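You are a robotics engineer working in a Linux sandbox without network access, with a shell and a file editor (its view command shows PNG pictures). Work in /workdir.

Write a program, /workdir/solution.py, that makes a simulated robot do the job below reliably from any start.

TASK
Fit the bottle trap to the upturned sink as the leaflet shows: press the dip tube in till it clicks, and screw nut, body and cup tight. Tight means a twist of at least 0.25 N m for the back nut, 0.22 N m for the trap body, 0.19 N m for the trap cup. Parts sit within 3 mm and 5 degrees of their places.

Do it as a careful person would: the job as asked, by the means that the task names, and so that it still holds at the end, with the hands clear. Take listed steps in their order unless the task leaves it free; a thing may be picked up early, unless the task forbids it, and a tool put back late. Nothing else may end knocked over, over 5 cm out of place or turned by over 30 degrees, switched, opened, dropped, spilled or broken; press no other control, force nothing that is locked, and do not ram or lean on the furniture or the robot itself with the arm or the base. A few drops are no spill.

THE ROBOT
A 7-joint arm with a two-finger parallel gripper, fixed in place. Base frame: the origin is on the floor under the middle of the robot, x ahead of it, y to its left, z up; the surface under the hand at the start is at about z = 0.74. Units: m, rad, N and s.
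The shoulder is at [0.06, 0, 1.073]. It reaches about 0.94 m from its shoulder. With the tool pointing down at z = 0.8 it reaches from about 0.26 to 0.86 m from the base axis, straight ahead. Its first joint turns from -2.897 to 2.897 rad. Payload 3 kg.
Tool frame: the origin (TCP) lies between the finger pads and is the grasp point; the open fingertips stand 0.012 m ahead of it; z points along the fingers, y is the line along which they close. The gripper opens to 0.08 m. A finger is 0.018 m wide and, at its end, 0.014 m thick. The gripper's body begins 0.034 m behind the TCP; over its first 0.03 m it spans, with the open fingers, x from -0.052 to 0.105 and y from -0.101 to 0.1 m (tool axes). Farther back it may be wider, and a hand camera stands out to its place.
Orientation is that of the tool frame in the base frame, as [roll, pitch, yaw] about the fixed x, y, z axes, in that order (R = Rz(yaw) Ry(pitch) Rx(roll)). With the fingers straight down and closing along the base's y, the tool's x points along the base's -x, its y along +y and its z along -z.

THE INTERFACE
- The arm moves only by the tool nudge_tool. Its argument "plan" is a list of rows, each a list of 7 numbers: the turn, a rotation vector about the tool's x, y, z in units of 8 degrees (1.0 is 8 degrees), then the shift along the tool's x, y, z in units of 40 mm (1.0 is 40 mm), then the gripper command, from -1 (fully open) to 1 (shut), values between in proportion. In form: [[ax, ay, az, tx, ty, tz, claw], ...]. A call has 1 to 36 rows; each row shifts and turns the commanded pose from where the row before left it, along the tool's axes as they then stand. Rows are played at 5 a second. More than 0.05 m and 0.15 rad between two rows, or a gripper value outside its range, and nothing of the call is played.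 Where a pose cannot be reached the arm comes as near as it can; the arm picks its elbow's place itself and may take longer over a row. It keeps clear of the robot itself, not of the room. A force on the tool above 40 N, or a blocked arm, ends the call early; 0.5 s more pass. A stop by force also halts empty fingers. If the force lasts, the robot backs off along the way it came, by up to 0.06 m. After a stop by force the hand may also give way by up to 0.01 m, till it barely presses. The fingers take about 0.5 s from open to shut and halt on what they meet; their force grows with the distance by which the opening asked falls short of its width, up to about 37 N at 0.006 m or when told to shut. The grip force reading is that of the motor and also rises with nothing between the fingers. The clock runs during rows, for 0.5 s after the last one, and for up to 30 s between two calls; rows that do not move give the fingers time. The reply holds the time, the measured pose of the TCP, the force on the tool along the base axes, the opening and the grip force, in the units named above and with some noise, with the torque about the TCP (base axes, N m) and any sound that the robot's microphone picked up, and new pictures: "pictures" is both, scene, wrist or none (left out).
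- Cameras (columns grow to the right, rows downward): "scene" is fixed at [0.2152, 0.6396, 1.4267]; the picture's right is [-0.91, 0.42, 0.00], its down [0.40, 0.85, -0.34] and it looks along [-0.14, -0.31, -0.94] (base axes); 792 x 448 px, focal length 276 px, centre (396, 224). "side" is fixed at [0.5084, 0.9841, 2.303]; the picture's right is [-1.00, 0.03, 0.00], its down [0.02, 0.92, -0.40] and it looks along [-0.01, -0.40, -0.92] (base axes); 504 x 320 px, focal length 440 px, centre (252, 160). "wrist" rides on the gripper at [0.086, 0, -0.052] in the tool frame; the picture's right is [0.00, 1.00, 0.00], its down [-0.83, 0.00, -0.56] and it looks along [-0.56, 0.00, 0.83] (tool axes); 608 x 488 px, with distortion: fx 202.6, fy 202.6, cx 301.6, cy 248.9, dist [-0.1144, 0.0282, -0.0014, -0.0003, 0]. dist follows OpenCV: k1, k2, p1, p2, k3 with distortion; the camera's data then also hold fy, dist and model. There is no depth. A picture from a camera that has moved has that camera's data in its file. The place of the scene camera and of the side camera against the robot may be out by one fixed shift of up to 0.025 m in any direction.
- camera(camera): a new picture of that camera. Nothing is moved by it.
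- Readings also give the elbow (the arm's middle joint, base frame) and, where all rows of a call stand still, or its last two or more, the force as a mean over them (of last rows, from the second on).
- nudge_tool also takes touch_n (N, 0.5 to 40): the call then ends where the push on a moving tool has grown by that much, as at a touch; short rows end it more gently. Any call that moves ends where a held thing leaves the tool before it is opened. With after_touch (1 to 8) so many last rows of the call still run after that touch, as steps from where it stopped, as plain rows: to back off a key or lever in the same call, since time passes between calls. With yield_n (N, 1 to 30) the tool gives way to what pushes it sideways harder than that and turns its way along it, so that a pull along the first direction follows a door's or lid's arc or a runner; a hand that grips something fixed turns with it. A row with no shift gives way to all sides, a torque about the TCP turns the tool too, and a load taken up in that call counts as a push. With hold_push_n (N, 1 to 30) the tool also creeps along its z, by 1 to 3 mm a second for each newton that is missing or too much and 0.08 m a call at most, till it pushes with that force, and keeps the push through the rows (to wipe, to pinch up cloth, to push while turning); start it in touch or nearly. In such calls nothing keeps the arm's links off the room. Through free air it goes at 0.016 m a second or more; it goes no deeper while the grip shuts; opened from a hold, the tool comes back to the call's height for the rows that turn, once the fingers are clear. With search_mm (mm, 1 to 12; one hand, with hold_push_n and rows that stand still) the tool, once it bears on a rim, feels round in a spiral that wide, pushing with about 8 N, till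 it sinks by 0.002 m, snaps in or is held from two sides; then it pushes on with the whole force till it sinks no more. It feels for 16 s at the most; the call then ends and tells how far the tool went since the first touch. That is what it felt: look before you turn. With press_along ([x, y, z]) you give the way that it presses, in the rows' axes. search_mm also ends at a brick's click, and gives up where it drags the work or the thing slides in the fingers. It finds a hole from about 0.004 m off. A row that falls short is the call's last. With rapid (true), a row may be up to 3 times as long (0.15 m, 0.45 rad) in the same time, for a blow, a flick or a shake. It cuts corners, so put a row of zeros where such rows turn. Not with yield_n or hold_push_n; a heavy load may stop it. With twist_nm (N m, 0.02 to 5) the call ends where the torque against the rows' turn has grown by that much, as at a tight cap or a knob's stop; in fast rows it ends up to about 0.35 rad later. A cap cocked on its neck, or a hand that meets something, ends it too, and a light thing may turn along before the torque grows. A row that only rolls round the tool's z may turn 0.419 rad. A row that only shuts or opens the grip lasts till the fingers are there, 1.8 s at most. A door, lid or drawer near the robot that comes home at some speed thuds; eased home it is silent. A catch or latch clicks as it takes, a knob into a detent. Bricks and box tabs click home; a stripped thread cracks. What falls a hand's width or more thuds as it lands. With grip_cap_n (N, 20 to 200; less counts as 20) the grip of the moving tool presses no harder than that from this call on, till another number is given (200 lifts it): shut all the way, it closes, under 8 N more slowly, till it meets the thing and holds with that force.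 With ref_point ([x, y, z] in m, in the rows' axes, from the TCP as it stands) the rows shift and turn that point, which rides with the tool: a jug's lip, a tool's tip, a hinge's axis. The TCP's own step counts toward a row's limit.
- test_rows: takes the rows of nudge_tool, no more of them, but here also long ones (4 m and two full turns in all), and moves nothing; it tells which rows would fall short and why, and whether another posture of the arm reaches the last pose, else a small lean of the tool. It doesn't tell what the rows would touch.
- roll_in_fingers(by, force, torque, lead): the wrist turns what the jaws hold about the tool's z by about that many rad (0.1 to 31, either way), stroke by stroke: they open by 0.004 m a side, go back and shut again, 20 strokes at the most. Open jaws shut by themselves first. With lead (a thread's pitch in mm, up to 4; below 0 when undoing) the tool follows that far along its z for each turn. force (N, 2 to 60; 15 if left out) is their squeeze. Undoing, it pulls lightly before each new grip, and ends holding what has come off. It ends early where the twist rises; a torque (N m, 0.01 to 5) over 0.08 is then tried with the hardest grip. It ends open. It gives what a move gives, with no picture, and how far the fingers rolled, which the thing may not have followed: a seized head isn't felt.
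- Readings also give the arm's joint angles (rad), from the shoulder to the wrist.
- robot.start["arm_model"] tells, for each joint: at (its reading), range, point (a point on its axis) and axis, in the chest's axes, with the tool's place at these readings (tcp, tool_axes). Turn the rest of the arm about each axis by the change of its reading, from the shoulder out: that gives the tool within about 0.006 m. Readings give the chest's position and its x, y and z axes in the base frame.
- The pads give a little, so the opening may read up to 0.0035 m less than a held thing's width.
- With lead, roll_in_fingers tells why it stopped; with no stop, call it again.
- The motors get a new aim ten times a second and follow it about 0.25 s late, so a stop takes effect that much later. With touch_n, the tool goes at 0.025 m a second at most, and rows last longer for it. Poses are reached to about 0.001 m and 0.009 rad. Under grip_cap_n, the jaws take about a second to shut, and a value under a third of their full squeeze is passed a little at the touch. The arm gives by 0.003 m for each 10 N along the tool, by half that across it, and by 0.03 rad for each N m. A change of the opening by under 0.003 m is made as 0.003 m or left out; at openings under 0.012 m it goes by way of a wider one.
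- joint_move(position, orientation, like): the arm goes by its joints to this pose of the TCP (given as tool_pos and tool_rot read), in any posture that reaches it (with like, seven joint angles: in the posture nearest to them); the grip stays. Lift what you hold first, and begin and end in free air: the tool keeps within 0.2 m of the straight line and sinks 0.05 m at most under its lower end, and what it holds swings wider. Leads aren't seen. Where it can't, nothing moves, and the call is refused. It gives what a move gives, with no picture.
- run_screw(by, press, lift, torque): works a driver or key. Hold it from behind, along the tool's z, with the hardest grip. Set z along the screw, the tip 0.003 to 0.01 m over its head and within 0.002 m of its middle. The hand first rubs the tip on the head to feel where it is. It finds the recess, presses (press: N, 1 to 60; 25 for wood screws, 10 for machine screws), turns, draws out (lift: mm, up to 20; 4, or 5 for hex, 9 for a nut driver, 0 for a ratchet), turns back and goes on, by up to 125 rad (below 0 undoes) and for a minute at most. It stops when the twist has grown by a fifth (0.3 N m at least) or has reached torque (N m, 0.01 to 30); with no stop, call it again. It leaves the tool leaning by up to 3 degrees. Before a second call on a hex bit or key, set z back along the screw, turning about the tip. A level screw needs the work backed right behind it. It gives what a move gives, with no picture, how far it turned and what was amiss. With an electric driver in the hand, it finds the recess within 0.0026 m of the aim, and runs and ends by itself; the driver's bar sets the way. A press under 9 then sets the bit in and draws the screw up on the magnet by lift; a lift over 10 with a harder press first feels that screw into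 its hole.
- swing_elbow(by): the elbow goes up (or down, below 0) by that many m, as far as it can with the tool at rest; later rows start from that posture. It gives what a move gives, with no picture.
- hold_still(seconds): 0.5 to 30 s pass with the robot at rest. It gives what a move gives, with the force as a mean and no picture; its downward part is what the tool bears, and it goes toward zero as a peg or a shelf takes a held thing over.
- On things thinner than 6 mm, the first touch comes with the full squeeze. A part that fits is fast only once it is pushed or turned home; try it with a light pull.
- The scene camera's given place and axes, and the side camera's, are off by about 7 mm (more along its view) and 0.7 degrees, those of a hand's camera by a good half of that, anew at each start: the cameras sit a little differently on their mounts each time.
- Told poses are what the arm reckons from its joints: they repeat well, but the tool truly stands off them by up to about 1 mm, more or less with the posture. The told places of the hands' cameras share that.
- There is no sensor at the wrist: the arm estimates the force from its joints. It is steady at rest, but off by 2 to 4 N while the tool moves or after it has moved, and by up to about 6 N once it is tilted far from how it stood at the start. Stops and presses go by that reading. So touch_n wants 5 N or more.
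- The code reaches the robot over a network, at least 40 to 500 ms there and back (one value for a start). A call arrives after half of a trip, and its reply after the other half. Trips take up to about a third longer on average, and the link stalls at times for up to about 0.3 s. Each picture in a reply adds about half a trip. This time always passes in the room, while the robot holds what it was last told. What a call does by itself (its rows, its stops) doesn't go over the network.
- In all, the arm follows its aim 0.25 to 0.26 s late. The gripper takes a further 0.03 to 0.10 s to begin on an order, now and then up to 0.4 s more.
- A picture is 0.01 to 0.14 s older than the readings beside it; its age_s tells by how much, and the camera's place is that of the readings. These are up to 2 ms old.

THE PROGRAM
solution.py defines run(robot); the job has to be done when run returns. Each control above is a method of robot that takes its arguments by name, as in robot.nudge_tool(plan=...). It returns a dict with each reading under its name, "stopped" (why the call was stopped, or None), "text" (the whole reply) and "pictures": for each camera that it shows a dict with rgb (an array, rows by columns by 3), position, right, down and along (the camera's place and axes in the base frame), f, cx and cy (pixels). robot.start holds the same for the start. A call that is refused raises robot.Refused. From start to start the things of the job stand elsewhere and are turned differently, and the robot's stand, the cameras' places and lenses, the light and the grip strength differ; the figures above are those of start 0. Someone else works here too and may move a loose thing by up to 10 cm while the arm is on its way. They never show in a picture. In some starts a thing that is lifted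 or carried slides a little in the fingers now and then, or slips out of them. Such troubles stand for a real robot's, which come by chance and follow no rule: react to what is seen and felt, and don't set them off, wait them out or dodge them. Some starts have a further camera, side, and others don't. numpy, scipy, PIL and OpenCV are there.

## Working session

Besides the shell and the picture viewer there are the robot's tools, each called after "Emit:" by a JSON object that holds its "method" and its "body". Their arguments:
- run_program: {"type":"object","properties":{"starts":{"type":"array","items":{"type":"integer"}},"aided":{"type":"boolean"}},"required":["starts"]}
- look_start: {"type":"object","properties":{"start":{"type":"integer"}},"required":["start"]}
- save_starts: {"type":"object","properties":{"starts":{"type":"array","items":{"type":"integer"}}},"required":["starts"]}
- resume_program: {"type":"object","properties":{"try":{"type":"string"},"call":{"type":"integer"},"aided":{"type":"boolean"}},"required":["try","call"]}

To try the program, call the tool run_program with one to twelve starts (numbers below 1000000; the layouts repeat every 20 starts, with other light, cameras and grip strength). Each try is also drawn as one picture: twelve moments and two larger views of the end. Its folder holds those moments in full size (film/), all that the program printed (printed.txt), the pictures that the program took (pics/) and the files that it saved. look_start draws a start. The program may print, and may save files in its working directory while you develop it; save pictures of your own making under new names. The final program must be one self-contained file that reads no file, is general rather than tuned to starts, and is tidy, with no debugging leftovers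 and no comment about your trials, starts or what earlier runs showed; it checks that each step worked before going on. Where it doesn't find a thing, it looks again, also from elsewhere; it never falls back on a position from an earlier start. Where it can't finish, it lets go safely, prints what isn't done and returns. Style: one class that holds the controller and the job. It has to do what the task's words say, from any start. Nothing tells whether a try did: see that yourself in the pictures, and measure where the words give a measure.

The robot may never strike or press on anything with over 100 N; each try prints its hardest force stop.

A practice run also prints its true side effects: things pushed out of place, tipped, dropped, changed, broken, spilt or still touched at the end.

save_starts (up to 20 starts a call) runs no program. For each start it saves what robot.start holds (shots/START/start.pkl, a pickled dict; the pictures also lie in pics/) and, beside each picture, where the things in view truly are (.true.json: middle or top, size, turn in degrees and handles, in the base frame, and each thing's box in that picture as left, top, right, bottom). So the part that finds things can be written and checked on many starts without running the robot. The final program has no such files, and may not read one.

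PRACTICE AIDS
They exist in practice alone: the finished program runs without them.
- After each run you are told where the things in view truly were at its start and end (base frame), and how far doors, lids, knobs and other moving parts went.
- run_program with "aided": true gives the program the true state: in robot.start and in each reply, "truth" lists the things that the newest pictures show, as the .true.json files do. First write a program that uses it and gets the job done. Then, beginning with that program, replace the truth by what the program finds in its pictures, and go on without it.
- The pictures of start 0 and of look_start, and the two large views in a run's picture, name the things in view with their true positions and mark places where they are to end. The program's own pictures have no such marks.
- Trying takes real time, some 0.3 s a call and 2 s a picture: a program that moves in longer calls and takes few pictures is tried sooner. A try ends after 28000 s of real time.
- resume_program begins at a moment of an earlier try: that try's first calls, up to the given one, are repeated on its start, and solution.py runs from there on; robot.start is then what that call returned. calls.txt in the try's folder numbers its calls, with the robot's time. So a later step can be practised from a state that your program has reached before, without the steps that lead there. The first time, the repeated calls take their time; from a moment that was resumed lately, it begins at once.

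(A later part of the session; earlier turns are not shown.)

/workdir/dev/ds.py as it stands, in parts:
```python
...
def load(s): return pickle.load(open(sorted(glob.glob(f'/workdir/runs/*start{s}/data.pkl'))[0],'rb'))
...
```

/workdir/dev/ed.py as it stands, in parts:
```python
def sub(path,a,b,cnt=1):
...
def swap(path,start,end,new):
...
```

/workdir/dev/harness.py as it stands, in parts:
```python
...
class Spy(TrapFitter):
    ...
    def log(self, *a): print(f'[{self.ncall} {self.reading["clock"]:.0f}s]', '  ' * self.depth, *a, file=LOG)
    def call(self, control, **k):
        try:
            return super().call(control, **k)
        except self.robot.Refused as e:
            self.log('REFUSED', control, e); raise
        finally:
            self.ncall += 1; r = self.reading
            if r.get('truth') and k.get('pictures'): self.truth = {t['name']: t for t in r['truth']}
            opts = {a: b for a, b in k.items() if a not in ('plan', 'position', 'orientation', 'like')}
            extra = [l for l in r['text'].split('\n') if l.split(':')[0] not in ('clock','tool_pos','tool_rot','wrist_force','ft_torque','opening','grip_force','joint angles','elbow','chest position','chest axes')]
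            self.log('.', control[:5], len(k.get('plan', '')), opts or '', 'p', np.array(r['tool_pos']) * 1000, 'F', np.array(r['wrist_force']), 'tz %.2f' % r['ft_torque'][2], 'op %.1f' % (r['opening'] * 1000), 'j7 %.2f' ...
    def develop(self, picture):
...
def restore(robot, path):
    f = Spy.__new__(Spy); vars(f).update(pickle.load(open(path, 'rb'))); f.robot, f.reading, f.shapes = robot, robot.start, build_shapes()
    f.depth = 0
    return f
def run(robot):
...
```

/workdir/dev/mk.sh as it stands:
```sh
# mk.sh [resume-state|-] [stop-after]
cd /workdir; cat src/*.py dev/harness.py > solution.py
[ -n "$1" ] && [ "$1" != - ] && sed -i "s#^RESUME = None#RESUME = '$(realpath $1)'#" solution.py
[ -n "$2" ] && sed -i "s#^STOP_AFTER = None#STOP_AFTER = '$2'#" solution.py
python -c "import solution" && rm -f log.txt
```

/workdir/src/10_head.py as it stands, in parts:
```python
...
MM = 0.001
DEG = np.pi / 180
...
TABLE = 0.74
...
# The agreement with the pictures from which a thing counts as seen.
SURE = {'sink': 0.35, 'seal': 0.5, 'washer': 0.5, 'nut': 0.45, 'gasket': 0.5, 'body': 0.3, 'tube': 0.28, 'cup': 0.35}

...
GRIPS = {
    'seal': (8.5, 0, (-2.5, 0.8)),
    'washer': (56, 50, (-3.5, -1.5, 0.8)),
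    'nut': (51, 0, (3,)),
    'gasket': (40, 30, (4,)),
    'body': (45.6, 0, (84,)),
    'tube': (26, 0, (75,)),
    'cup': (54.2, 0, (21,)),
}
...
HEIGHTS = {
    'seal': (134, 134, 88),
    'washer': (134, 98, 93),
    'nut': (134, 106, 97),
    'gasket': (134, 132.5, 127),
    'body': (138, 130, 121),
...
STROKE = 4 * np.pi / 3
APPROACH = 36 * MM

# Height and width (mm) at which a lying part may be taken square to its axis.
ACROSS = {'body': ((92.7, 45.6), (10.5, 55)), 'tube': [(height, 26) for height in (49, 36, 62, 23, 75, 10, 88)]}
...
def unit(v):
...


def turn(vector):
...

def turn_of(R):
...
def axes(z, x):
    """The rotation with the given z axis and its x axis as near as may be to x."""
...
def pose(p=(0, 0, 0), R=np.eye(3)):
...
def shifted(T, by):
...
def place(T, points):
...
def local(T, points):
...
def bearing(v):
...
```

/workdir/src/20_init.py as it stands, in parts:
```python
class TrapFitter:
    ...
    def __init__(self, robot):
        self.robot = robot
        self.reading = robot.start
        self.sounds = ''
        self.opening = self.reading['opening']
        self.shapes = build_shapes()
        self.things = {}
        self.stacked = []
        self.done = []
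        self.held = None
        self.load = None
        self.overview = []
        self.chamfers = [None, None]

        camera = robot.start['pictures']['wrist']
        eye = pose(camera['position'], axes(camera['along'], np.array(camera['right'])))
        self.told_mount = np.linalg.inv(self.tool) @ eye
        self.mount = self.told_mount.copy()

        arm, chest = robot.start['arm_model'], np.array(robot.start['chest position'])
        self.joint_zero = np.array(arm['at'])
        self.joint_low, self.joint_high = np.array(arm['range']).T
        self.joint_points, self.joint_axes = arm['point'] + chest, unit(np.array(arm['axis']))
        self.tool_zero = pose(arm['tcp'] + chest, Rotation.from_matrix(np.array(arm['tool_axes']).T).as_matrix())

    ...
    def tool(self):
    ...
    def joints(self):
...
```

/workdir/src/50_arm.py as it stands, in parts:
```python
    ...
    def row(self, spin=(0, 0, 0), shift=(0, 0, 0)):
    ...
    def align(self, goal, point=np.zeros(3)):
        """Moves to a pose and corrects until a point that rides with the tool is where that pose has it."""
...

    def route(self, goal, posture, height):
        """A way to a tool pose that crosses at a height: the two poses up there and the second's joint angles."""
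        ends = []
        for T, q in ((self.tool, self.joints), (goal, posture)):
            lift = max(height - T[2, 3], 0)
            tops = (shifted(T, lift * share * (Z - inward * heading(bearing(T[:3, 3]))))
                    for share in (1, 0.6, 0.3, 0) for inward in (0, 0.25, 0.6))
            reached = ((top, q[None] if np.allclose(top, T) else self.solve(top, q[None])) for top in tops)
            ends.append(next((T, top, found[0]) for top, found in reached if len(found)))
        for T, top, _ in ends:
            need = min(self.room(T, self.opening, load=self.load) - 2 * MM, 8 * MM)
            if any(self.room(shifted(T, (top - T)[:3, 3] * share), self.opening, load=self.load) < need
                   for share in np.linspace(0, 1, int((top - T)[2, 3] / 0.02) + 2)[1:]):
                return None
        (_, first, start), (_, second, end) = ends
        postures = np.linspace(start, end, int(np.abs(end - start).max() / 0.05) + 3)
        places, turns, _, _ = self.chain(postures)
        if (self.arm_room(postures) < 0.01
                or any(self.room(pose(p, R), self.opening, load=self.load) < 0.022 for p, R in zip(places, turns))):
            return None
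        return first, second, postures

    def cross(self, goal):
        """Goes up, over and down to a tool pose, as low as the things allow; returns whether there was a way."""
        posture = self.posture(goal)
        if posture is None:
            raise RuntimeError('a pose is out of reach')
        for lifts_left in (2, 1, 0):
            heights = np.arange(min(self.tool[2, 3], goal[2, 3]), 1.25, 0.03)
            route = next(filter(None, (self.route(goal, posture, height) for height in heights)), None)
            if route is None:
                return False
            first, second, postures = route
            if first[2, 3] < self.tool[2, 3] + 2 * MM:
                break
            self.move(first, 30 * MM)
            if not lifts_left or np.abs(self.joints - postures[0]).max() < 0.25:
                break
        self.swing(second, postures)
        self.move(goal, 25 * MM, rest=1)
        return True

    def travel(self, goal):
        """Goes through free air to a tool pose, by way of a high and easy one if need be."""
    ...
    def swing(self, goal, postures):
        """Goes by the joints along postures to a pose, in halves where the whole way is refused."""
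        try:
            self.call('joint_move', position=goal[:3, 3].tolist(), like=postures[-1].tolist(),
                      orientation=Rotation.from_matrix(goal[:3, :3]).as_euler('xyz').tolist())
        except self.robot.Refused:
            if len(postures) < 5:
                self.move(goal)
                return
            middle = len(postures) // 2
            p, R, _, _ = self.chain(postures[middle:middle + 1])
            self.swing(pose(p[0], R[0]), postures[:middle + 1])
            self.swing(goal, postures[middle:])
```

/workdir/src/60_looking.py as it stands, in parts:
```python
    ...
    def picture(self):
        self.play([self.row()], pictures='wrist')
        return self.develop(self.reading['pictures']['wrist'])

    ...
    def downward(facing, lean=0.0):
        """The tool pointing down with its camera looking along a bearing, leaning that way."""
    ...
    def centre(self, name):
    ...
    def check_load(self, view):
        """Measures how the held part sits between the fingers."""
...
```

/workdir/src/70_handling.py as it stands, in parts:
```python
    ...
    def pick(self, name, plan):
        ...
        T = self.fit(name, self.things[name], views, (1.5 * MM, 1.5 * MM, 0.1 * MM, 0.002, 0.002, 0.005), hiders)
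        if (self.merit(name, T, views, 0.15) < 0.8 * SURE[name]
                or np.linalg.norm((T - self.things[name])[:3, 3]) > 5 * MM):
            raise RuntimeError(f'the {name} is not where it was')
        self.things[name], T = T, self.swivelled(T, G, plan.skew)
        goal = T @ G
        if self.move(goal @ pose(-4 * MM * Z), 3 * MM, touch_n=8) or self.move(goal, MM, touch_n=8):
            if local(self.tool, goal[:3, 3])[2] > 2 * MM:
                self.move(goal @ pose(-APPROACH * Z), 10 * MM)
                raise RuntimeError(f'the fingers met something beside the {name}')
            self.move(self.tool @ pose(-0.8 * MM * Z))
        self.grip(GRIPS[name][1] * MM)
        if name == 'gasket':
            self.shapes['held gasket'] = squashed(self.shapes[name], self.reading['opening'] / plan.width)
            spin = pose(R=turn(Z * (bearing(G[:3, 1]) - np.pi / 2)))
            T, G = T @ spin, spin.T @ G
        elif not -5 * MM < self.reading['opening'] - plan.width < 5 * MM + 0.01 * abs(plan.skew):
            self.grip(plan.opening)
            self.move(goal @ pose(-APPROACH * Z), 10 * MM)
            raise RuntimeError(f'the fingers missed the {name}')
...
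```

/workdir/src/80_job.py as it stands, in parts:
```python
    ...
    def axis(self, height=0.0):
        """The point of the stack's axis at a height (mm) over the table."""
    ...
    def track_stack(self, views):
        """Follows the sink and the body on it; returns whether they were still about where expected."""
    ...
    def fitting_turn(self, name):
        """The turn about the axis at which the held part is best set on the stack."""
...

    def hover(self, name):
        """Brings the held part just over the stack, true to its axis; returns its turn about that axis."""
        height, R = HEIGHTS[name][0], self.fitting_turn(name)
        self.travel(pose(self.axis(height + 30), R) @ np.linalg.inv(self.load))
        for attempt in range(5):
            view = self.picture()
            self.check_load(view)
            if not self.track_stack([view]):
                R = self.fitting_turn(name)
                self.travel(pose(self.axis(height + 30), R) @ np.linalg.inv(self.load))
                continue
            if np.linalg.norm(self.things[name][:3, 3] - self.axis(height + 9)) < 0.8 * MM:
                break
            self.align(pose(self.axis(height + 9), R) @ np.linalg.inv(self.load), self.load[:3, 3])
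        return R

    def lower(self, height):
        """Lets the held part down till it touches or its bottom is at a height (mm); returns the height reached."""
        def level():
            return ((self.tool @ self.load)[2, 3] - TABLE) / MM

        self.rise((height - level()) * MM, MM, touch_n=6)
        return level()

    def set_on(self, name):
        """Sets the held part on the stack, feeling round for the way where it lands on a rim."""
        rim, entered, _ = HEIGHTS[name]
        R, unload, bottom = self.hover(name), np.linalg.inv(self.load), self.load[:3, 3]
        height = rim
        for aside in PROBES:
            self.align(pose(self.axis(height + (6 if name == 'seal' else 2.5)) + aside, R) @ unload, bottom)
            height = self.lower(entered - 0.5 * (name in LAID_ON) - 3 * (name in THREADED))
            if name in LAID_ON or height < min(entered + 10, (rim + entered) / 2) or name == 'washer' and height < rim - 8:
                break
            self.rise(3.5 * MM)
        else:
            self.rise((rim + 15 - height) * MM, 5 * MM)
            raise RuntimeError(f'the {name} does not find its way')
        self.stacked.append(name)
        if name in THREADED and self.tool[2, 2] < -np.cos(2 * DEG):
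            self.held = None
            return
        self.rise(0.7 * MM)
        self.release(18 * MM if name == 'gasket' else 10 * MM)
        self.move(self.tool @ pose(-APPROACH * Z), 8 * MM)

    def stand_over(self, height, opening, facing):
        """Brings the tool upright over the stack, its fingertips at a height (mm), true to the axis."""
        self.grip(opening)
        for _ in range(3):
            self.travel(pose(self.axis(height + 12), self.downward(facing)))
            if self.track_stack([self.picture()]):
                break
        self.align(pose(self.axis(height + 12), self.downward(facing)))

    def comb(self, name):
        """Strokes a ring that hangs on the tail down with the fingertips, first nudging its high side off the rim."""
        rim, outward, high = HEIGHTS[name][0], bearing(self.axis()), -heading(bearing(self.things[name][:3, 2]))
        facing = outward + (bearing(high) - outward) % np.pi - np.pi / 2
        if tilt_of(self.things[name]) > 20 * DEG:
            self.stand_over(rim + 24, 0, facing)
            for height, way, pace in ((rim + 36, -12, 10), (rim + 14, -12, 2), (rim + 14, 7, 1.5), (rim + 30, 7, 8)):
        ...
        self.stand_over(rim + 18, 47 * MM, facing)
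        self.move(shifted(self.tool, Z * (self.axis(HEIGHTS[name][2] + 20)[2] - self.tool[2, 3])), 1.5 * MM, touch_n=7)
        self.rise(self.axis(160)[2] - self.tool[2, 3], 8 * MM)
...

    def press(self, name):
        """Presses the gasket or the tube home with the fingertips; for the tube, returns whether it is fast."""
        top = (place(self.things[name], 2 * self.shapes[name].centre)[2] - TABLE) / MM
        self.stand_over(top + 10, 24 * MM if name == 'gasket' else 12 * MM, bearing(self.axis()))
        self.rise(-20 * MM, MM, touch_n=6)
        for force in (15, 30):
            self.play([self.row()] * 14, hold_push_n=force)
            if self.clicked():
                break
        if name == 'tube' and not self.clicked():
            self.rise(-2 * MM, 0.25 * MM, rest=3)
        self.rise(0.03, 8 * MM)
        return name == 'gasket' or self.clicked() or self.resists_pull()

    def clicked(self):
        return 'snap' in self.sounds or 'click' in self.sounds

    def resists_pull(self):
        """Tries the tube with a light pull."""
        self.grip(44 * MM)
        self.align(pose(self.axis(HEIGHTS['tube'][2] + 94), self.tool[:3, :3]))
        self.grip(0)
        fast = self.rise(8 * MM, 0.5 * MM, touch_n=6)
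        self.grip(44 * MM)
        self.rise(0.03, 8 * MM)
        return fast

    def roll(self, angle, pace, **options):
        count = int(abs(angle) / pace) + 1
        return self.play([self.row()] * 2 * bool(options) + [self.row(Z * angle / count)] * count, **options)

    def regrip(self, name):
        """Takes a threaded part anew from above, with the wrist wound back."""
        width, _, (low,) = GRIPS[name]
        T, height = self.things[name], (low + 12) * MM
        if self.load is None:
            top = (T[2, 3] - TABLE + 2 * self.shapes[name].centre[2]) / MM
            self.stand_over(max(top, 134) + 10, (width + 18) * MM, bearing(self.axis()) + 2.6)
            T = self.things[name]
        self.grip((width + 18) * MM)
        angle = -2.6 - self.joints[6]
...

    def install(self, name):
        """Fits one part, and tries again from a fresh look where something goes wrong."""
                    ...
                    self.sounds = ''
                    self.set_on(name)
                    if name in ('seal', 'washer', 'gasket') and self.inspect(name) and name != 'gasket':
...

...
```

```bash
cd /workdir; python - <<'E'
import sys; sys.path.insert(0,'dev')
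from ed import *
sub('src/10_head.py',"APPROACH = 36 * MM\n","APPROACH = 36 * MM\nSTILL = (np.zeros(3), np.zeros(3))\n")
sub('src/10_head.py',"'nut': (51, 0, (3,)),","'nut': (51, 0, (5.5,)),")
sub('src/10_head.py',"'body': (45.6, 0, (84,)),","'body': (45.6, 0, (85.5,)),")
sub('src/10_head.py',"'cup': (54.2, 0, (21,)),","'cup': (54.2, 0, (23,)),")
sub('src/10_head.py',"SURE = {'sink': 0.35,","SURE = {'sink': 0.45,")
sub('src/20_init.py',"        self.opening = self.reading['opening']\n","        self.aim = self.tool\n        self.opening = self.reading['opening']\n")
swap('src/50_arm.py',"    def call(self","    def route(self",'''    def call(self, control, aim, **arguments):
        """Works a control that is to end at a commanded pose; returns whether a stop that was asked for ended it."""
        self.reading = getattr(self.robot, control)(**arguments)
        self.sounds += str(self.reading.get('heard') or '')
        stop = self.reading['stopped'] or ''
        if 'measured one' in stop:
            aim = self.tool
        elif stop or 'hold_push_n' in arguments:
            way = unit((aim - self.aim)[:3, 3]) if stop else aim[:3, 2]
            aim = shifted(aim, way * (way @ (self.tool - aim)[:3, 3]))
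        miss = np.linalg.inv(aim) @ self.tool
        astray = np.linalg.norm(miss[:3, 3]) > 4 * MM or np.linalg.norm(turn_of(miss[:3, :3])) > 0.06
        self.aim = self.tool if astray else aim
        if stop and 'asked' not in stop:
            raise RuntimeError(stop)
        return bool(stop)

    def play(self, steps, **options):
        """Plays (turn, shift) steps in the tool's axes; returns whether a stop that was asked for ended them."""
        claw = float(np.clip(1 - self.opening / 0.04, -1, 1))
        for first in range(0, len(steps), 36):
            aim, plan = self.aim, []
            for spin, shift in steps[first:first + 36]:
                aim = aim @ pose(shift, turn(spin))
                plan.append([*(spin / (8 * DEG)).tolist(), *(shift / (40 * MM)).tolist(), claw])
            if self.call('nudge_tool', aim, plan=plan, **options):
                return True
        return False

    def move(self, goal, pace=20 * MM, **options):
        """Moves the tool straight to a pose, by `pace` a row."""
        spin, shift = turn_of(self.aim[:3, :3].T @ goal[:3, :3]), local(self.aim, goal[:3, 3])
        count = int(max(np.linalg.norm(shift) / pace, np.linalg.norm(spin) / 0.14)) + 1
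        return self.play([(spin / count, shift / count @ turn(spin * k / count)) for k in range(count)], **options)

    def rise(self, height, pace=20 * MM, **options):
        return self.move(shifted(self.aim, Z * height), pace, **options)

    def withdraw(self, distance=APPROACH):
        self.move(self.aim @ pose(-distance * Z), 8 * MM)

    def roll(self, angle, pace, lead_in=0, **options):
        count = int(abs(angle) / pace) + 1
        return self.play([STILL] * lead_in + [(Z * angle / count, np.zeros(3))] * count, **options)

    def push(self, *forces):
        """Presses along the tool with each force in turn; a push is also best taken off in this way."""
        for force in forces:
            self.play([STILL] * 7, hold_push_n=force)

    def grip(self, opening):
        self.opening = min(opening, 0.08)
        self.play([STILL])

''')
sub('src/50_arm.py',"        self.move(goal, 25 * MM, rest=1)\n","        if not np.allclose(second, goal):\n            self.move(goal, 25 * MM)\n")
sub('src/50_arm.py',"self.call('joint_move', position","self.call('joint_move', goal, position")
sub('src/50_arm.py',"                self.move(goal)\n                return","                self.move(goal, 30 * MM)\n                return")
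sub('src/60_looking.py',"self.play([self.row()], pictures='wrist')","self.play([STILL], pictures='wrist')")
sub('src/70_handling.py',"                self.move(goal @ pose(-APPROACH * Z), 10 * MM)\n                raise RuntimeError(f'the fingers met","                self.withdraw()\n                raise RuntimeError(f'the fingers met")
sub('src/70_handling.py',"            self.move(self.tool @ pose(-0.8 * MM * Z))\n","            self.withdraw(0.8 * MM)\n")
sub('src/70_handling.py',"            self.move(goal @ pose(-APPROACH * Z), 10 * MM)\n","            self.withdraw()\n")
sub('src/70_handling.py',"        self.move(self.tool @ pose(-APPROACH * Z), 8 * MM)\n","        self.withdraw()\n")
swap('src/80_job.py',"    def hover(self","    def lower(self",'''    def hover(self, name):
        """Brings the held part just over the stack, true to its axis; returns its turn about that axis."""
        height, R = HEIGHTS[name][0], None
        for attempt in range(6):
            if R is None:
                R = self.fitting_turn(name)
                self.travel(pose(self.axis(height + 30), R) @ np.linalg.inv(self.load))
            else:
                self.move(pose(self.axis(height + 9), R) @ np.linalg.inv(self.load), 8 * MM)
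            view = self.picture()
            self.check_load(view)
            if not self.track_stack([view]):
                R = None
            elif np.linalg.norm(self.things[name][:3, 3] - self.axis(height + 9)) < 2 * MM + 0.5 * MM * attempt:
                return R
        raise RuntimeError(f'the {name} does not come to rest over the sink')

''')
sub('src/80_job.py',"        R, unload, bottom = self.hover(name), np.linalg.inv(self.load), self.load[:3, 3]\n        height = rim\n","        R, unload, height = self.hover(name), np.linalg.inv(self.load), rim\n")
sub('src/80_job.py',"self.align(pose(self.axis(height + (6 if name == 'seal' else 2.5)) + aside, R) @ unload, bottom)","self.move(pose(self.axis(height + (6 if name == 'seal' else 3)) + aside, R) @ unload, 3 * MM)")
sub('src/80_job.py',"        self.move(self.tool @ pose(-APPROACH * Z), 8 * MM)\n","        self.withdraw()\n")
sub('src/80_job.py',"        self.align(pose(self.axis(height + 12), self.downward(facing)))","        self.move(pose(self.axis(height + 12), self.downward(facing)))")
sub('src/80_job.py',"        self.move(shifted(self.tool, Z * (self.axis(HEIGHTS[name][2] + 20)[2] - self.tool[2, 3])), 1.5 * MM, touch_n=7)","        self.rise(self.axis(HEIGHTS[name][2] + 20)[2] - self.tool[2, 3], 1.5 * MM, touch_n=7)")
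swap('src/80_job.py',"    def press(self","    def install(self",'''    def press(self, name):
        """Presses the gasket or the tube home with the fingertips; for the tube, returns whether it is fast."""
        top = (place(self.things[name], 2 * self.shapes[name].centre)[2] - TABLE) / MM
        self.stand_over(top + 10, 24 * MM if name == 'gasket' else 12 * MM, bearing(self.axis()))
        self.rise(-20 * MM, MM, touch_n=6)
        self.sounds = ''
        for force in (12, 18, 23) if name == 'gasket' else (12, 18, 23, 27, 30, 30):
            self.push(force)
            if self.clicked():
                break
        self.push(*np.arange(force - 8, 4, -8).tolist(), 2)
        self.rise(0.03, 8 * MM)
        return name == 'gasket' or self.clicked() or self.resists_pull()

    def clicked(self):
        return 'snap' in self.sounds or 'click' in self.sounds

    def resists_pull(self):
        """Tries the tube with a light pull."""
        self.grip(44 * MM)
        self.move(pose(self.axis(HEIGHTS['tube'][2] + 94), self.aim[:3, :3]), 5 * MM)
        self.grip(0)
        fast = self.rise(8 * MM, 0.5 * MM, touch_n=6)
        self.grip(44 * MM)
        self.rise(0.03, 8 * MM)
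        return fast

    def regrip(self, name):
        """Takes a threaded part anew from above, with the wrist wound back."""
        width, _, (low,) = GRIPS[name]
        if self.load is None:
            top = (self.things[name][2, 3] - TABLE + 2 * self.shapes[name].centre[2]) / MM
            self.stand_over(max(top, 134) + 10, (width + 18) * MM, bearing(self.axis()) + 2.6)
        else:
            self.things[name] = self.tool @ self.load
            self.grip((width + 18) * MM)
        T, angle = self.things[name], -2.6 - self.joints[6]
        if name == 'nut':
            angle += (bearing(T[:3, :3].T @ self.tool[:3, 1]) - angle + np.pi / 6) % (np.pi / 3) - np.pi / 6
        self.roll(angle, 0.4)
        bottom = max((T[2, 3] - TABLE) / MM, HEIGHTS[name][2])
        goal = pose(self.axis(bottom + low + 12), axes(-Z, self.aim[:3, 0]))
        if self.move(goal, 3 * MM, **{'touch_n': 8} if self.load is None else {}):
            raise RuntimeError(f'the fingers met the {name}')
        self.grip(0)
        if abs(self.reading['opening'] / MM - width) > 2.5:
            raise RuntimeError(f'the fingers do not sit well on the {name}')
        self.load = np.linalg.inv(self.tool) @ T

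    def tighten(self, name):
        """Turns on in small steps, pressing the sink down; returns whether the twist is well over what is asked."""
        twists, tight = [0.2], False
        while not tight and len(twists) < 40 and (len(twists) < 8 or np.mean(twists[-6:]) > 0.13):
            if self.joints[6] > 1.9:
                self.push(2)
                self.regrip(name)
            self.play([(Z * (0.015 if twists[-1] > 0.25 else 0.03), np.zeros(3))] + [STILL] * 3, hold_push_n=16)
            twists.append(self.reading['ft_torque'][2])
            tight = twists[-1] > 0.7 or min(twists[-2:]) > 0.52 or len(twists) > 12 and min(twists[-12:]) > 0.36
        self.push(2)
        return tight

    def screw(self, name):
        """Screws a part down stroke by stroke; returns whether it came tight."""
        tight, heights = False, []
        while not tight and len(heights) < 14:
            if heights or self.load is None or self.joints[6] > 0:
                self.regrip(name)
            stopped = self.roll(min(STROKE, 1.75 - self.joints[6]), 0.128, 2, hold_push_n=14, twist_nm=0.38)
            if not stopped:
                self.push(2)
            heights.append(((self.tool @ self.load)[2, 3] - TABLE) / MM)
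            stuck = len(heights) > 3 and heights[-4] - heights[-1] < 1.2
            if heights[-1] < HEIGHTS[name][2] + 2.5 and (stopped or stuck):
                tight = self.tighten(name)
            elif stuck:
                break
            elif stopped:
                self.roll(-0.8, 0.128)
        self.things[name], self.load = self.tool @ self.load, None
        self.grip((GRIPS[name][0] + 18) * MM)
        self.rise(0.04, 8 * MM)
        return tight

''')
sub('src/80_job.py',"                    self.sounds = ''\n                    self.set_on","                    self.set_on")
sub('dev/harness.py',"def call(self, control, **k):\n        try:\n            return super().call(control, **k)","def call(self, control, aim, **k):\n        try:\n            return super().call(control, aim, **k)")
sub('dev/harness.py',"'p', np.array(r['tool_pos']) * 1000, 'F'","'p', np.array(r['tool_pos']) * 1000, 'e', (self.tool - self.aim)[:3, 3] * 1000, 'F'")
sub('dev/harness.py',"'chest position','chest axes')]","'chest position','chest axes','mean force','stops so far',\"joints allow a turn about the tool's z of\")]")
sub('dev/harness.py',"    f.depth = 0\n    return f","    f.depth = 0; f.aim = f.tool\n    return f")
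E
grep -n "rest=\|self.row\|align(" src/*.py; sh dev/mk.sh
```

```text
(no output)
```

Emit:
{"method": "run_program", "body": {"starts": [13,2], "aided": true}}

```text
start 13: the program ran to its end; ended at 653 s after 363 calls; force stops 0; side effects: none; picture: runs/034_start13/film.png
truly, at the start (base frame, m): upturned steel sink middle [0.441, 0.226, 0.807], turned -72.0 degrees; rubber seal middle [0.265, 0.466, 0.762], turned -38.0 degrees; plastic washer middle [0.179, 0.534, 0.762], turned -38.0 degrees; stepped gasket middle [0.155, 0.464, 0.757], turned 29.0 degrees; back nut middle [0.346, 0.503, 0.759], turned 29.0 degrees; trap body middle [0.7, 0.087, 0.777], turned -141.0 degrees; dip tube middle [0.61, 0.051, 0.765], turned -96.0 degrees; trap cup middle [0.855, 0.025, 0.778], turned -68.0 degrees; parts board middle [0.213, 0.488, 0.75], turned -38.0 degrees
truly, at the end (base frame, m): upturned steel sink middle [0.442, 0.23, 0.807], turned -71.0 degrees; rubber seal middle [0.443, 0.23, 0.83], turned -157.0 degrees; plastic washer middle [0.441, 0.23, 0.835], turned -57.0 degrees; stepped gasket middle [0.441, 0.229, 0.873], turned -43.0 degrees; back nut middle [0.442, 0.23, 0.844], turned -167.0 degrees; trap body middle [0.7, 0.087, 0.777], turned -141.0 degrees; dip tube middle [0.61, 0.051, 0.765], turned -96.0 degrees; trap cup middle [0.855, 0.025, 0.778], turned -68.0 degrees
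seal: fitted
washer: fitted
nut: fitted
gasket: the gasket is not in the hand
gasket: the gasket is not in the hand
gasket: the gasket is not in the hand
gasket: there is no room to put the gasket down
gasket: the gasket is not in the hand
gasket: there is no room to put the gasket down
gasket: the gasket is not in the hand
gasket: there is no room to put the gasket down
gasket: the gasket is not in the hand
gasket: there is no room to put the gasket down
gasket: stopped in row 3: the held thing left the tool; the commanded pose is now the measured one
gasket: the gasket is not in the hand
gasket: the gasket is not to be found
gasket: the gasket is not to be found
Stopped: the gasket could not be fitted. Not done: gasket, body, tube, cup.
calls 363 pics 113 clock 653.0 real 611

start 2: the program ran to its end; ended at 414 s after 224 calls; force stops 0; side effects: none; picture: runs/034_start2/film.png
truly, at the start (base frame, m): upturned steel sink middle [0.371, 0.442, 0.807], turned -45.0 degrees; rubber seal middle [0.149, 0.628, 0.762], turned -51.0 degrees; plastic washer middle [0.08, 0.713, 0.762], turned -51.0 degrees; stepped gasket middle [0.205, 0.706, 0.757], turned 142.0 degrees; back nut middle [0.245, 0.611, 0.759], turned 132.0 degrees; trap body middle [0.517, 0.331, 0.772], turned -142.0 degrees; dip tube middle [0.542, 0.235, 0.764], turned -159.0 degrees; trap cup middle [0.728, 0.204, 0.778], turned -89.0 degrees; parts board middle [0.598, 0.216, 0.761], turned -45.0 degrees
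truly, at the end (base frame, m): upturned steel sink middle [0.371, 0.442, 0.807], turned -45.0 degrees; rubber seal middle [0.371, 0.443, 0.83], turned -131.0 degrees; plastic washer middle [0.372, 0.442, 0.835], turned -32.0 degrees; stepped gasket middle [0.205, 0.707, 0.757], turned 142.0 degrees; back nut middle [0.245, 0.611, 0.759], turned 132.0 degrees; trap body middle [0.517, 0.331, 0.772], turned -142.0 degrees; dip tube middle [0.542, 0.235, 0.764], turned -159.0 degrees; leaflet middle [0.544, 0.693, 0.873], turned -59.0 degrees; parts board middle [0.598, 0.216, 0.761], turned -45.0 degrees; parts board middle [0.103, 0.661, 0.75], turned -51.0 degrees
seal: fitted
Stopped: the washer could not be fitted. Not done: washer, nut, gasket, body, tube, cup.
calls 224 pics 73 clock 413.7 real 328
```

```bash
cd /workdir; grep -v '\] *\. ' runs/034_start13/log.txt | cut -c1-220 | sed -n '1,150p'
```

```text
[0 0s]  > survey
[24 44s]    < match body = [0.612,[741.9  58.1 778.6]]  (2s)
[24 44s]    < match cup = [0.723,[856.7  24.4 750.7]]  (0s)
[24 44s]    < match tube = [0.588,[562.7  55.7 765.1]]  (0s)
[28 54s]    < match gasket = [0.964,[155.9 464.1 752.3]]  (1s)
[28 54s]    < match nut = [0.817,[346.5 504.1 752.3]]  (1s)
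[28 54s]    < match washer = [0.941,[179.7 534.  760.2]]  (0s)
[28 54s]    < match seal = [0.856,[265.7 466.1 759.7]]  (0s)
[28 54s]  < survey = None 
   sink at [442.  226.4 807. ] tilt 0.0 err [ 1.   0.4 -0. ] true tilt 0
   seal at [265.7 466.2 762.2] tilt 2.1 err [0.7 0.2 0.2] true tilt 0
   washer at [179.8 534.  761.9] tilt 1.2 err [ 0.8  0.  -0.1] true tilt 0
   nut at [346.5 504.  759.3] tilt 1.0 err [0.5 1.  0.3] true tilt 0
   gasket at [155.9 463.9 757.8] tilt 2.0 err [ 0.9 -0.1  0.8] true tilt 0
   body at [701.   86.5 777.2] tilt 88.6 err [ 1.  -0.5  0.2] true tilt 89
   tube at [611.4  50.3 765.1] tilt 90.0 err [ 1.4 -0.7  0.1] true tilt 90
   cup at [856.4  24.3 777.2] tilt 0.8 err [ 1.4 -0.7 -0.8] true tilt 0
   mount [ 2.  -2.9  4.3] (47s)
[28 54s]  > install seal
[28 54s]    > fetch seal
[28 54s]      > locate seal
[28 54s]        > confirm_loose seal [265.7 466.2 762.2]
[32 62s]          < match seal = [0.885,[266.  466.2 759.8]]  (0s)
[32 62s]        < confirm_loose = True seal at [266.  466.2 762.9] tilt 1.0 err [1.  0.2 0.9] true tilt 0 (6s)
[32 62s]      < locate = None  (6s)
[32 62s]      < plan_grasp seal = plan(cost 0.1 slant 0 h 10 op 24 skew 0)  (0s)
[32 62s]      > pick seal plan(cost 0.1 slant 0 h 10 op 24 skew 0)
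[40 74s]        < check_load view = None seal at [265.4 466.6 802.4] tilt 1.1 err [0.4 0.6 0.4] true tilt 0 load [ -0.2 -24.5  10. ] axis [   0.1    0.  -100. ] (0s)
[40 74s]      < pick = None  (9s)
[40 74s]    < fetch = None  (16s)
[40 74s]    > set_on seal
[40 74s]      > hover seal
[43 80s]        < check_load view = None seal at [442.2 226.4 906.5] tilt 0.1 err [0.2 0.4 0.5] true tilt 1 load [ -0.2 -24.4  10. ] axis [   0.1    0.  -100. ] (0s)
[43 80s]        < track_sink [view] = True sink at [442.3 226.7 807. ] tilt 0.0 err [ 1.3  0.7 -0. ] true tilt 0 (0s)
[45 82s]        < check_load view = None seal at [442.4 226.7 885.3] tilt 0.1 err [0.4 0.7 0.3] true tilt 1 load [ -0.2 -24.4  10. ] axis [  -0.    0. -100.] (0s)
[45 82s]        < track_sink [view] = True sink at [442.2 226.7 807. ] tilt 0.0 err [ 1.2  0.7 -0. ] true tilt 0 (0s)
[45 82s]      < hover = arr  (11s)
[47 85s]      < lower 133.500 = 136.694  (2s)
[50 88s]    < set_on = None  (16s)
[50 88s]    > inspect seal
[50 88s]      > seen_on_stack seal
[54 95s]        < track_sink [view,view] = True sink at [442.1 226.5 807. ] tilt 0.0 err [ 1.1  0.5 -0. ] true tilt 0 (0s)
[54 95s]      < seen_on_stack = True seal at [443.  226.5 830.6] tilt 0.9 err [ 1.  -0.5  0.6] true tilt 0 sink at [442.1 226.5 807. ] tilt 0.0 err [ 1.1  0.5 -0. ] true tilt 0 (6s)
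[54 95s]    < inspect = True  (6s)
[54 95s]  < install = None  (39s)
[54 95s]  > install washer
[54 95s]    > fetch washer
[54 95s]      > locate washer
[54 95s]        > confirm_loose washer [179.8 534.7 762.1]
[58 102s]          < match washer = [0.954,[179.7 534.7 759.9]]  (0s)
[58 102s]        < confirm_loose = True washer at [179.7 534.7 762. ] tilt 0.6 err [0.7 0.7 0. ] true tilt 0 (6s)
[58 102s]      < locate = None  (6s)
[58 102s]      < plan_grasp washer = plan(cost 0.4 slant 0 h 8 op 72 skew 0)  (1s)
[58 102s]      > pick washer plan(cost 0.4 slant 0 h 8 op 72 skew 0)
[66 115s]        < check_load view = None washer at [179.1 534.3 801.5] tilt 0.3 err [ 0.1  1.3 -0.5] true tilt 0 load [ 0.3 -0.   8.9] axis [   0.7    0.  -100. ] (0s)
[66 115s]      < pick = None  (10s)
[66 115s]    < fetch = None  (16s)
[66 115s]    > set_on washer
[66 115s]      > hover washer
[69 119s]        < check_load view = None washer at [442.4 226.2 905.8] tilt 0.3 err [ 0.4  0.2 -0.2] true tilt 0 load [ 0.4 -0.   8.9] axis [   0.8    0.  -100. ] (0s)
[69 119s]        < track_sink [view] = True sink at [442.1 226.5 807. ] tilt 0.0 err [ 1.1  0.5 -0. ] true tilt 0 (0s)
[71 121s]        < check_load view = None washer at [442.2 226.7 884.8] tilt 0.3 err [ 0.2  0.7 -0.2] true tilt 0 load [ 0.3 -0.   8.9] axis [   0.8    0.  -100. ] (0s)
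[71 121s]        < track_sink [view] = True sink at [441.9 226.7 807. ] tilt 0.0 err [ 0.9  0.7 -0. ] true tilt 0 (0s)
[71 121s]      < hover = arr  (10s)
[74 132s]      < lower 98.000 = 97.264  (11s)
[77 135s]    < set_on = None  (25s)
[77 135s]    > inspect washer
[77 135s]      > seen_on_stack washer
[82 143s]        < track_sink [view,view] = True sink at [442.  226.8 807. ] tilt 0.0 err [ 1.   0.8 -0. ] true tilt 0 (0s)
[82 143s]      < seen_on_stack = True washer at [441.  226.9 835.5] tilt 3.8 err [0.  0.9 0.5] true tilt 0 sink at [442.  226.8 807. ] tilt 0.0 err [ 1.   0.8 -0. ] true tilt 0 (6s)
[82 143s]    < inspect = True  (6s)
[82 143s]  < install = None  (47s)
[82 143s]  > install nut
[82 143s]    > fetch nut
[82 143s]      > locate nut
[82 143s]        > confirm_loose nut [346.8 504.  759.2]
[86 151s]          < match nut = [0.804,[347.5 504.2 752. ]]  (1s)
[86 151s]        < confirm_loose = True nut at [347.4 504.1 759.5] tilt 1.2 err [1.4 1.1 0.5] true tilt 0 (6s)
[86 151s]      < locate = None  (6s)
[86 151s]      < plan_grasp nut = plan(cost 0.1 slant 0 h 18 op 67 skew 0)  (0s)
[86 151s]      > pick nut plan(cost 0.1 slant 0 h 18 op 67 skew 0)
[94 164s]        < check_load view = None nut at [346.5 504.1 799.7] tilt 1.1 err [0.5 0.1 0.7] true tilt 0 load [ 1.  -0.  17.5] axis [  -0.6    0.  -100. ] (0s)
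[94 164s]      < pick = None  (10s)
[94 164s]    < fetch = None  (16s)
[94 164s]    > set_on nut
[94 164s]      > hover nut
[97 172s]        < check_load view = None nut at [441.8 226.9 911.2] tilt 0.3 err [ 0.8 -0.1  0.2] true tilt 1 load [ 1.2 -0.  17.6] axis [  -1.1    0.  -100. ] (0s)
[97 172s]        < track_sink [view] = True sink at [441.9 226.5 807. ] tilt 0.0 err [ 0.9  0.5 -0. ] true tilt 0 (0s)
[99 175s]        < check_load view = None nut at [441.5 226.4 889.5] tilt 0.4 err [ 0.5 -0.6  0.5] true tilt 1 load [ 1.  -0.  17.6] axis [  -1.3    0.  -100. ] (0s)
[99 175s]        < track_sink [view] = True sink at [441.7 226.3 807. ] tilt 0.0 err [ 0.7  0.3 -0. ] true tilt 0 (0s)
[99 175s]      < hover = arr  (12s)
[101 183s]      < lower 103.000 = 106.374  (6s)
[101 183s]    < set_on = None  (20s)
[101 183s]    > screw nut
[103 193s]      > regrip nut
[107 199s]      < regrip = None  (6s)
[109 210s]      > regrip nut
[113 216s]      < regrip = None  (4s)
[115 226s]      > regrip nut
[119 232s]      < regrip = None  (5s)
[121 244s]      > regrip nut
[125 249s]      < regrip = None  (4s)
[127 259s]      > regrip nut
[131 265s]      < regrip = None  (5s)
[133 274s]      > regrip nut
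[137 280s]      < regrip = None  (6s)
[138 282s]      > tighten nut
[141 286s]      < tighten = True  (9s)
[143 289s]    < screw = True  (151s)
[143 289s]    > inspect nut
[143 289s]      > seen_on_stack nut
[148 298s]        < track_sink [view,view] = True sink at [441.5 226.7 807. ] tilt 0.0 err [ 0.5 -0.3 -0. ] true tilt 0 (0s)
[148 298s]      < seen_on_stack = True nut at [441.5 226.6 843.9] tilt 0.4 err [ 0.5 -0.4 -0.1] true tilt 0 sink at [441.5 226.7 807. ] tilt 0.0 err [ 0.5 -0.3 -0. ] true tilt 0 (10s)
[148 298s]    < inspect = True  (10s)
[148 298s]  < install = None  (198s)
[148 298s]  > install gasket
[148 298s]    > fetch gasket
[148 298s]      > locate gasket
[148 298s]        > confirm_loose gasket [155.9 464.5 758. ]
[152 309s]          < match gasket = [0.957,[155.8 464.6 751.6]]  (1s)
[152 309s]        < confirm_loose = True gasket at [155.7 464.4 758. ] tilt 2.0 err [0.7 0.4 1. ] true tilt 0 (9s)
[152 309s]      < locate = None  (9s)
[152 309s]      < plan_grasp gasket = plan(cost 0.6 slant 0 h 16 op 56 skew 0)  (1s)
[152 309s]      > pick gasket plan(cost 0.6 slant 0 h 16 op 56 skew 0)
[160 322s]        < check_load view = RAISED RuntimeError('the gasket is not in the hand') gasket at [159.9 477.4 790.7] tilt 34.5 err [ 3.9 14.4 33.7] true tilt 0 load [-17.7   0.   23.1] axis [ 53.9   0.3 -84.2] (0s)
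[160 322s]      < pick = RAISED RuntimeError('the gasket is not in the hand')  (11s)
[160 322s]    < fetch = RAISED RuntimeError('the gasket is not in the hand')  (21s)
[160 322s]    > let_go
[160 322s]      > put_down
[160 322s]        < plan_rest = [146.1 479.8 781. ]  (0s)
[164 327s]        < check_load view = RAISED RuntimeError('the gasket is not in the hand') gasket at [166.2 473.7 793.4] tilt 29.6 err [10.2 10.7 36.4] true tilt 0 load [ 7.8  0.  31.5] axis [  5.4   0.5 -99.9] (0s)
[164 327s]      < put_down = RAISED RuntimeError('the gasket is not in the hand')  (4s)
[166 330s]    < let_go = None  (5s)
[166 330s]    > fetch gasket
[166 330s]      > locate gasket
[166 330s]        > confirm_loose gasket [166.2 473.7 793.4]
[170 336s]          < match gasket = [0.963,[156.7 464.3 751.6]]  (1s)
[172 340s]        < confirm_loose = True gasket at [156.4 463.8 757.9] tilt 1.7 err [0.4 0.8 0.9] true tilt 0 (8s)
[172 340s]      < locate = None  (8s)
[172 340s]      < plan_grasp gasket = plan(cost 0.7 slant 0 h 16 op 56 skew 0)  (1s)
[172 340s]      > pick gasket plan(cost 0.7 slant 0 h 16 op 56 skew 0)
[180 351s]        < check_load view = None gasket at [156.2 466.8 794.8] tilt 0.5 err [-0.8  3.8 -2.2] true tilt 0 load [-2.8 -0.  19.5] axis [  -2.5   -0.7 -100. ] (0s)
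[180 351s]      < pick = None  (9s)
[180 351s]    < fetch = None  (18s)
[180 351s]    > set_on gasket
[180 351s]      > hover gasket
[183 356s]        < check_load view = None gasket at [441.6 226.4 909.6] tilt 0.3 err [ 2.6  1.4 -1.4] true tilt 0 load [-2.7 -0.  19.5] axis [  -2.2   -0.7 -100. ] (0s)
[183 356s]        < track_sink [view] = True sink at [441.4 226.7 807. ] tilt 0.0 err [ 0.4 -0.3 -0. ] true tilt 0 (0s)
[185 358s]        < check_load view = None gasket at [441.1 226.7 888.9] tilt 0.3 err [ 2.1  1.7 -2.1] true tilt 0 load [-2.8 -0.  19.5] axis [  -2.1   -0.7 -100. ] (0s)
[185 358s]        < track_sink [view] = True sink at [441.5 227.  807. ] tilt 0.0 err [ 0.5 -0.  -0. ] true tilt 0 (0s)
```

```bash
cd /workdir; grep -v '\] *\. ' runs/034_start2/log.txt | cut -c1-220 | sed -n '1,90p'
```

```text
[0 0s]  > survey
[24 46s]    < match body = [0.611,[552.3 300.1 789.8]]  (2s)
[24 46s]    < match cup = [0.714,[729.8 204.8 751.1]]  (0s)
[24 46s]    < match tube = [0.714,[524.6 280.5 763.2]]  (0s)
[28 56s]    < match gasket = [0.932,[205.  706.5 752.2]]  (1s)
[28 56s]    < match nut = [0.804,[245.2 612.3 752.2]]  (1s)
[28 56s]    < match washer = [0.942,[ 80.3 713.2 759.9]]  (0s)
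[28 56s]    < match seal = [0.902,[149.4 628.  759.8]]  (0s)
[28 56s]  < survey = None 
   sink at [371.6 441.9 807. ] tilt 0.0 err [ 0.6 -0.1 -0. ] true tilt 0
   seal at [149.4 628.1 762.3] tilt 2.5 err [0.4 0.1 0.3] true tilt 0
   washer at [ 80.3 713.2 761.6] tilt 0.5 err [ 0.3  0.2 -0.4] true tilt 0
   nut at [245.  612.2 759.2] tilt 2.0 err [0.  1.2 0.2] true tilt 0
   gasket at [205.  706.5 757.7] tilt 0.2 err [-0.   0.5  0.7] true tilt 0
   body at [517.4 331.  772.2] tilt 106.6 err [0.4 0.  0.2] true tilt 107
   tube at [542.7 234.9 763.7] tilt 89.4 err [ 0.7 -0.1 -0.3] true tilt 90
   cup at [728.3 204.6 777.6] tilt 3.2 err [ 0.3  0.6 -0.4] true tilt 0
   mount [ 0.9 -1.8 -3.6] (51s)
[28 56s]  > install seal
[28 56s]    > fetch seal
[28 56s]      > locate seal
[28 56s]        > confirm_loose seal [149.4 628.1 762.3]
[32 64s]          < match seal = [0.879,[149.4 627.9 759.6]]  (0s)
[32 64s]        < confirm_loose = True seal at [149.4 627.9 762.8] tilt 0.8 err [ 0.4 -0.1  0.8] true tilt 0 (6s)
[32 64s]      < locate = None  (6s)
[32 64s]      < plan_grasp seal = plan(cost 0.1 slant 0 h 10 op 24 skew 0)  (0s)
[32 64s]      > pick seal plan(cost 0.1 slant 0 h 10 op 24 skew 0)
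[40 76s]        < check_load view = None seal at [149.2 627.9 802.8] tilt 0.6 err [ 0.2  0.9 -0.2] true tilt 0 load [ -0.5 -24.5   9.8] axis [   0.2    0.  -100. ] (0s)
[40 76s]      < pick = None  (10s)
[40 76s]    < fetch = None  (17s)
[40 76s]    > set_on seal
[40 76s]      > hover seal
[43 81s]        < check_load view = None seal at [371.9 441.7 906.4] tilt 0.1 err [-0.1  0.7  0.4] true tilt 1 load [ -0.4 -24.4   9.8] axis [   0.2    0.  -100. ] (0s)
[43 81s]        < track_sink [view] = True sink at [371.8 442.2 807. ] tilt 0.0 err [ 0.8  0.2 -0. ] true tilt 0 (0s)
[45 83s]        < check_load view = None seal at [371.7 441.8 885.5] tilt 0.1 err [ 0.7  0.8 -0.5] true tilt 1 load [ -0.5 -24.4   9.8] axis [   0.2    0.  -100. ] (0s)
[45 83s]        < track_sink [view] = True sink at [371.4 442.5 807. ] tilt 0.0 err [ 0.4  0.5 -0. ] true tilt 0 (0s)
[45 83s]      < hover = arr  (10s)
[47 87s]      < lower 133.500 = 136.422  (2s)
[50 90s]    < set_on = None  (17s)
[50 90s]    > inspect seal
[50 90s]      > seen_on_stack seal
[54 97s]        < track_sink [view,view] = True sink at [371.5 442.  807. ] tilt 0.0 err [ 0.5 -0.  -0. ] true tilt 0 (0s)
[54 97s]      < seen_on_stack = True seal at [371.6 442.5 830.8] tilt 0.6 err [ 0.6 -0.5  0.8] true tilt 0 sink at [371.5 442.  807. ] tilt 0.0 err [ 0.5 -0.  -0. ] true tilt 0 (6s)
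[54 97s]    < inspect = True  (6s)
[54 97s]  < install = None  (39s)
[54 97s]  > install washer
[54 97s]    > fetch washer
[54 97s]      > locate washer
[54 97s]        > confirm_loose washer [ 80.1 713.3 762.1]
[58 105s]          < match washer = [0.957,[ 80.1 713.3 759.7]]  (0s)
[58 105s]        < confirm_loose = True washer at [ 80.2 713.3 762.1] tilt 0.8 err [0.2 0.3 0.1] true tilt 0 (6s)
[58 105s]      < locate = None  (6s)
[58 105s]      < plan_grasp washer = plan(cost 0.4 slant 0 h 8 op 72 skew 0)  (1s)
[58 105s]      > pick washer plan(cost 0.4 slant 0 h 8 op 72 skew 0)
[66 117s]        < check_load view = None washer at [ 80.2 713.2 802.7] tilt 0.5 err [ 0.2  0.2 -0.3] true tilt 0 load [0.1 0.  8.5] axis [   0.2    0.  -100. ] (0s)
[66 117s]      < pick = None  (10s)
[66 117s]    < fetch = None  (16s)
[66 117s]    > set_on washer
[66 117s]      > hover washer
[69 123s]        < check_load view = None washer at [371.3 441.5 905.7] tilt 0.3 err [ 0.3  0.5 -0.3] true tilt 1 load [0.3 0.  8.5] axis [   0.4    0.  -100. ] (0s)
[69 123s]        < track_sink [view] = True sink at [371.6 442.2 807. ] tilt 0.0 err [ 0.6  0.2 -0. ] true tilt 0 (0s)
[71 126s]        < check_load view = None washer at [372.  441.8 884.3] tilt 0.2 err [-0.  -0.2  0.3] true tilt 0 load [0.2 0.  8.5] axis [   0.3    0.  -100. ] (0s)
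[71 126s]        < track_sink [view] = True sink at [371.5 442.1 807. ] tilt 0.0 err [ 0.5  0.1 -0. ] true tilt 0 (0s)
[71 126s]      < hover = arr  (12s)
[74 136s]      < lower 98.000 = 96.993  (11s)
[77 140s]    < set_on = None  (27s)
[77 140s]    > inspect washer
[77 140s]      > seen_on_stack washer
[82 148s]        < track_sink [view,view] = True sink at [371.6 442.4 807. ] tilt 0.0 err [ 0.6  0.4 -0. ] true tilt 0 (0s)
[82 148s]      < seen_on_stack = True washer at [372.2 442.  836.5] tilt 8.6 err [0.2 0.  1.5] true tilt 0 sink at [371.6 442.4 807. ] tilt 0.0 err [ 0.6  0.4 -0. ] true tilt 0 (6s)
[82 148s]    < inspect = False  (6s)
[82 148s]    > comb washer
[82 148s]      > stand_over 152 0.047 -0.652
[86 153s]        < track_sink [view] = True sink at [371.6 441.9 807. ] tilt 0.0 err [ 0.6 -0.1 -0. ] true tilt 0 (0s)
[87 154s]      < stand_over = None  (4s)
[89 164s]    < comb = True  (9s)
[89 164s]    > inspect washer
[89 164s]      > seen_on_stack washer
[94 171s]        < track_sink [view,view] = True sink at [371.8 442.  807. ] tilt 0.0 err [ 0.8 -0.  -0. ] true tilt 0 (0s)
[94 171s]      < seen_on_stack = True washer at [372.1 441.8 836.7] tilt 8.3 err [ 0.1 -0.2  1.7] true tilt 0 sink at [371.8 442.  807. ] tilt 0.0 err [ 0.8 -0.  -0. ] true tilt 0 (7s)
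[94 171s]    < inspect = False  (7s)
[94 171s]    > inspect washer
[94 171s]      > seen_on_stack washer
[98 178s]        < track_sink [view,view] = True sink at [371.7 442.  807. ] tilt 0.0 err [ 0.7 -0.  -0. ] true tilt 0 (0s)
[98 178s]      < seen_on_stack = True washer at [372.  441.8 836.6] tilt 7.7 err [ 0.  -0.2  1.6] true tilt 0 sink at [371.7 442.  807. ] tilt 0.0 err [ 0.7 -0.  -0. ] true tilt 0 (6s)
[98 178s]    < inspect = False  (6s)
[98 178s]    > comb washer
[98 178s]      > stand_over 152 0.047 -0.495
[102 184s]        < track_sink [view] = True sink at [371.6 442.  807. ] tilt 0.0 err [ 0.6  0.  -0. ] true tilt 0 (0s)
[103 184s]      < stand_over = None  (4s)
```

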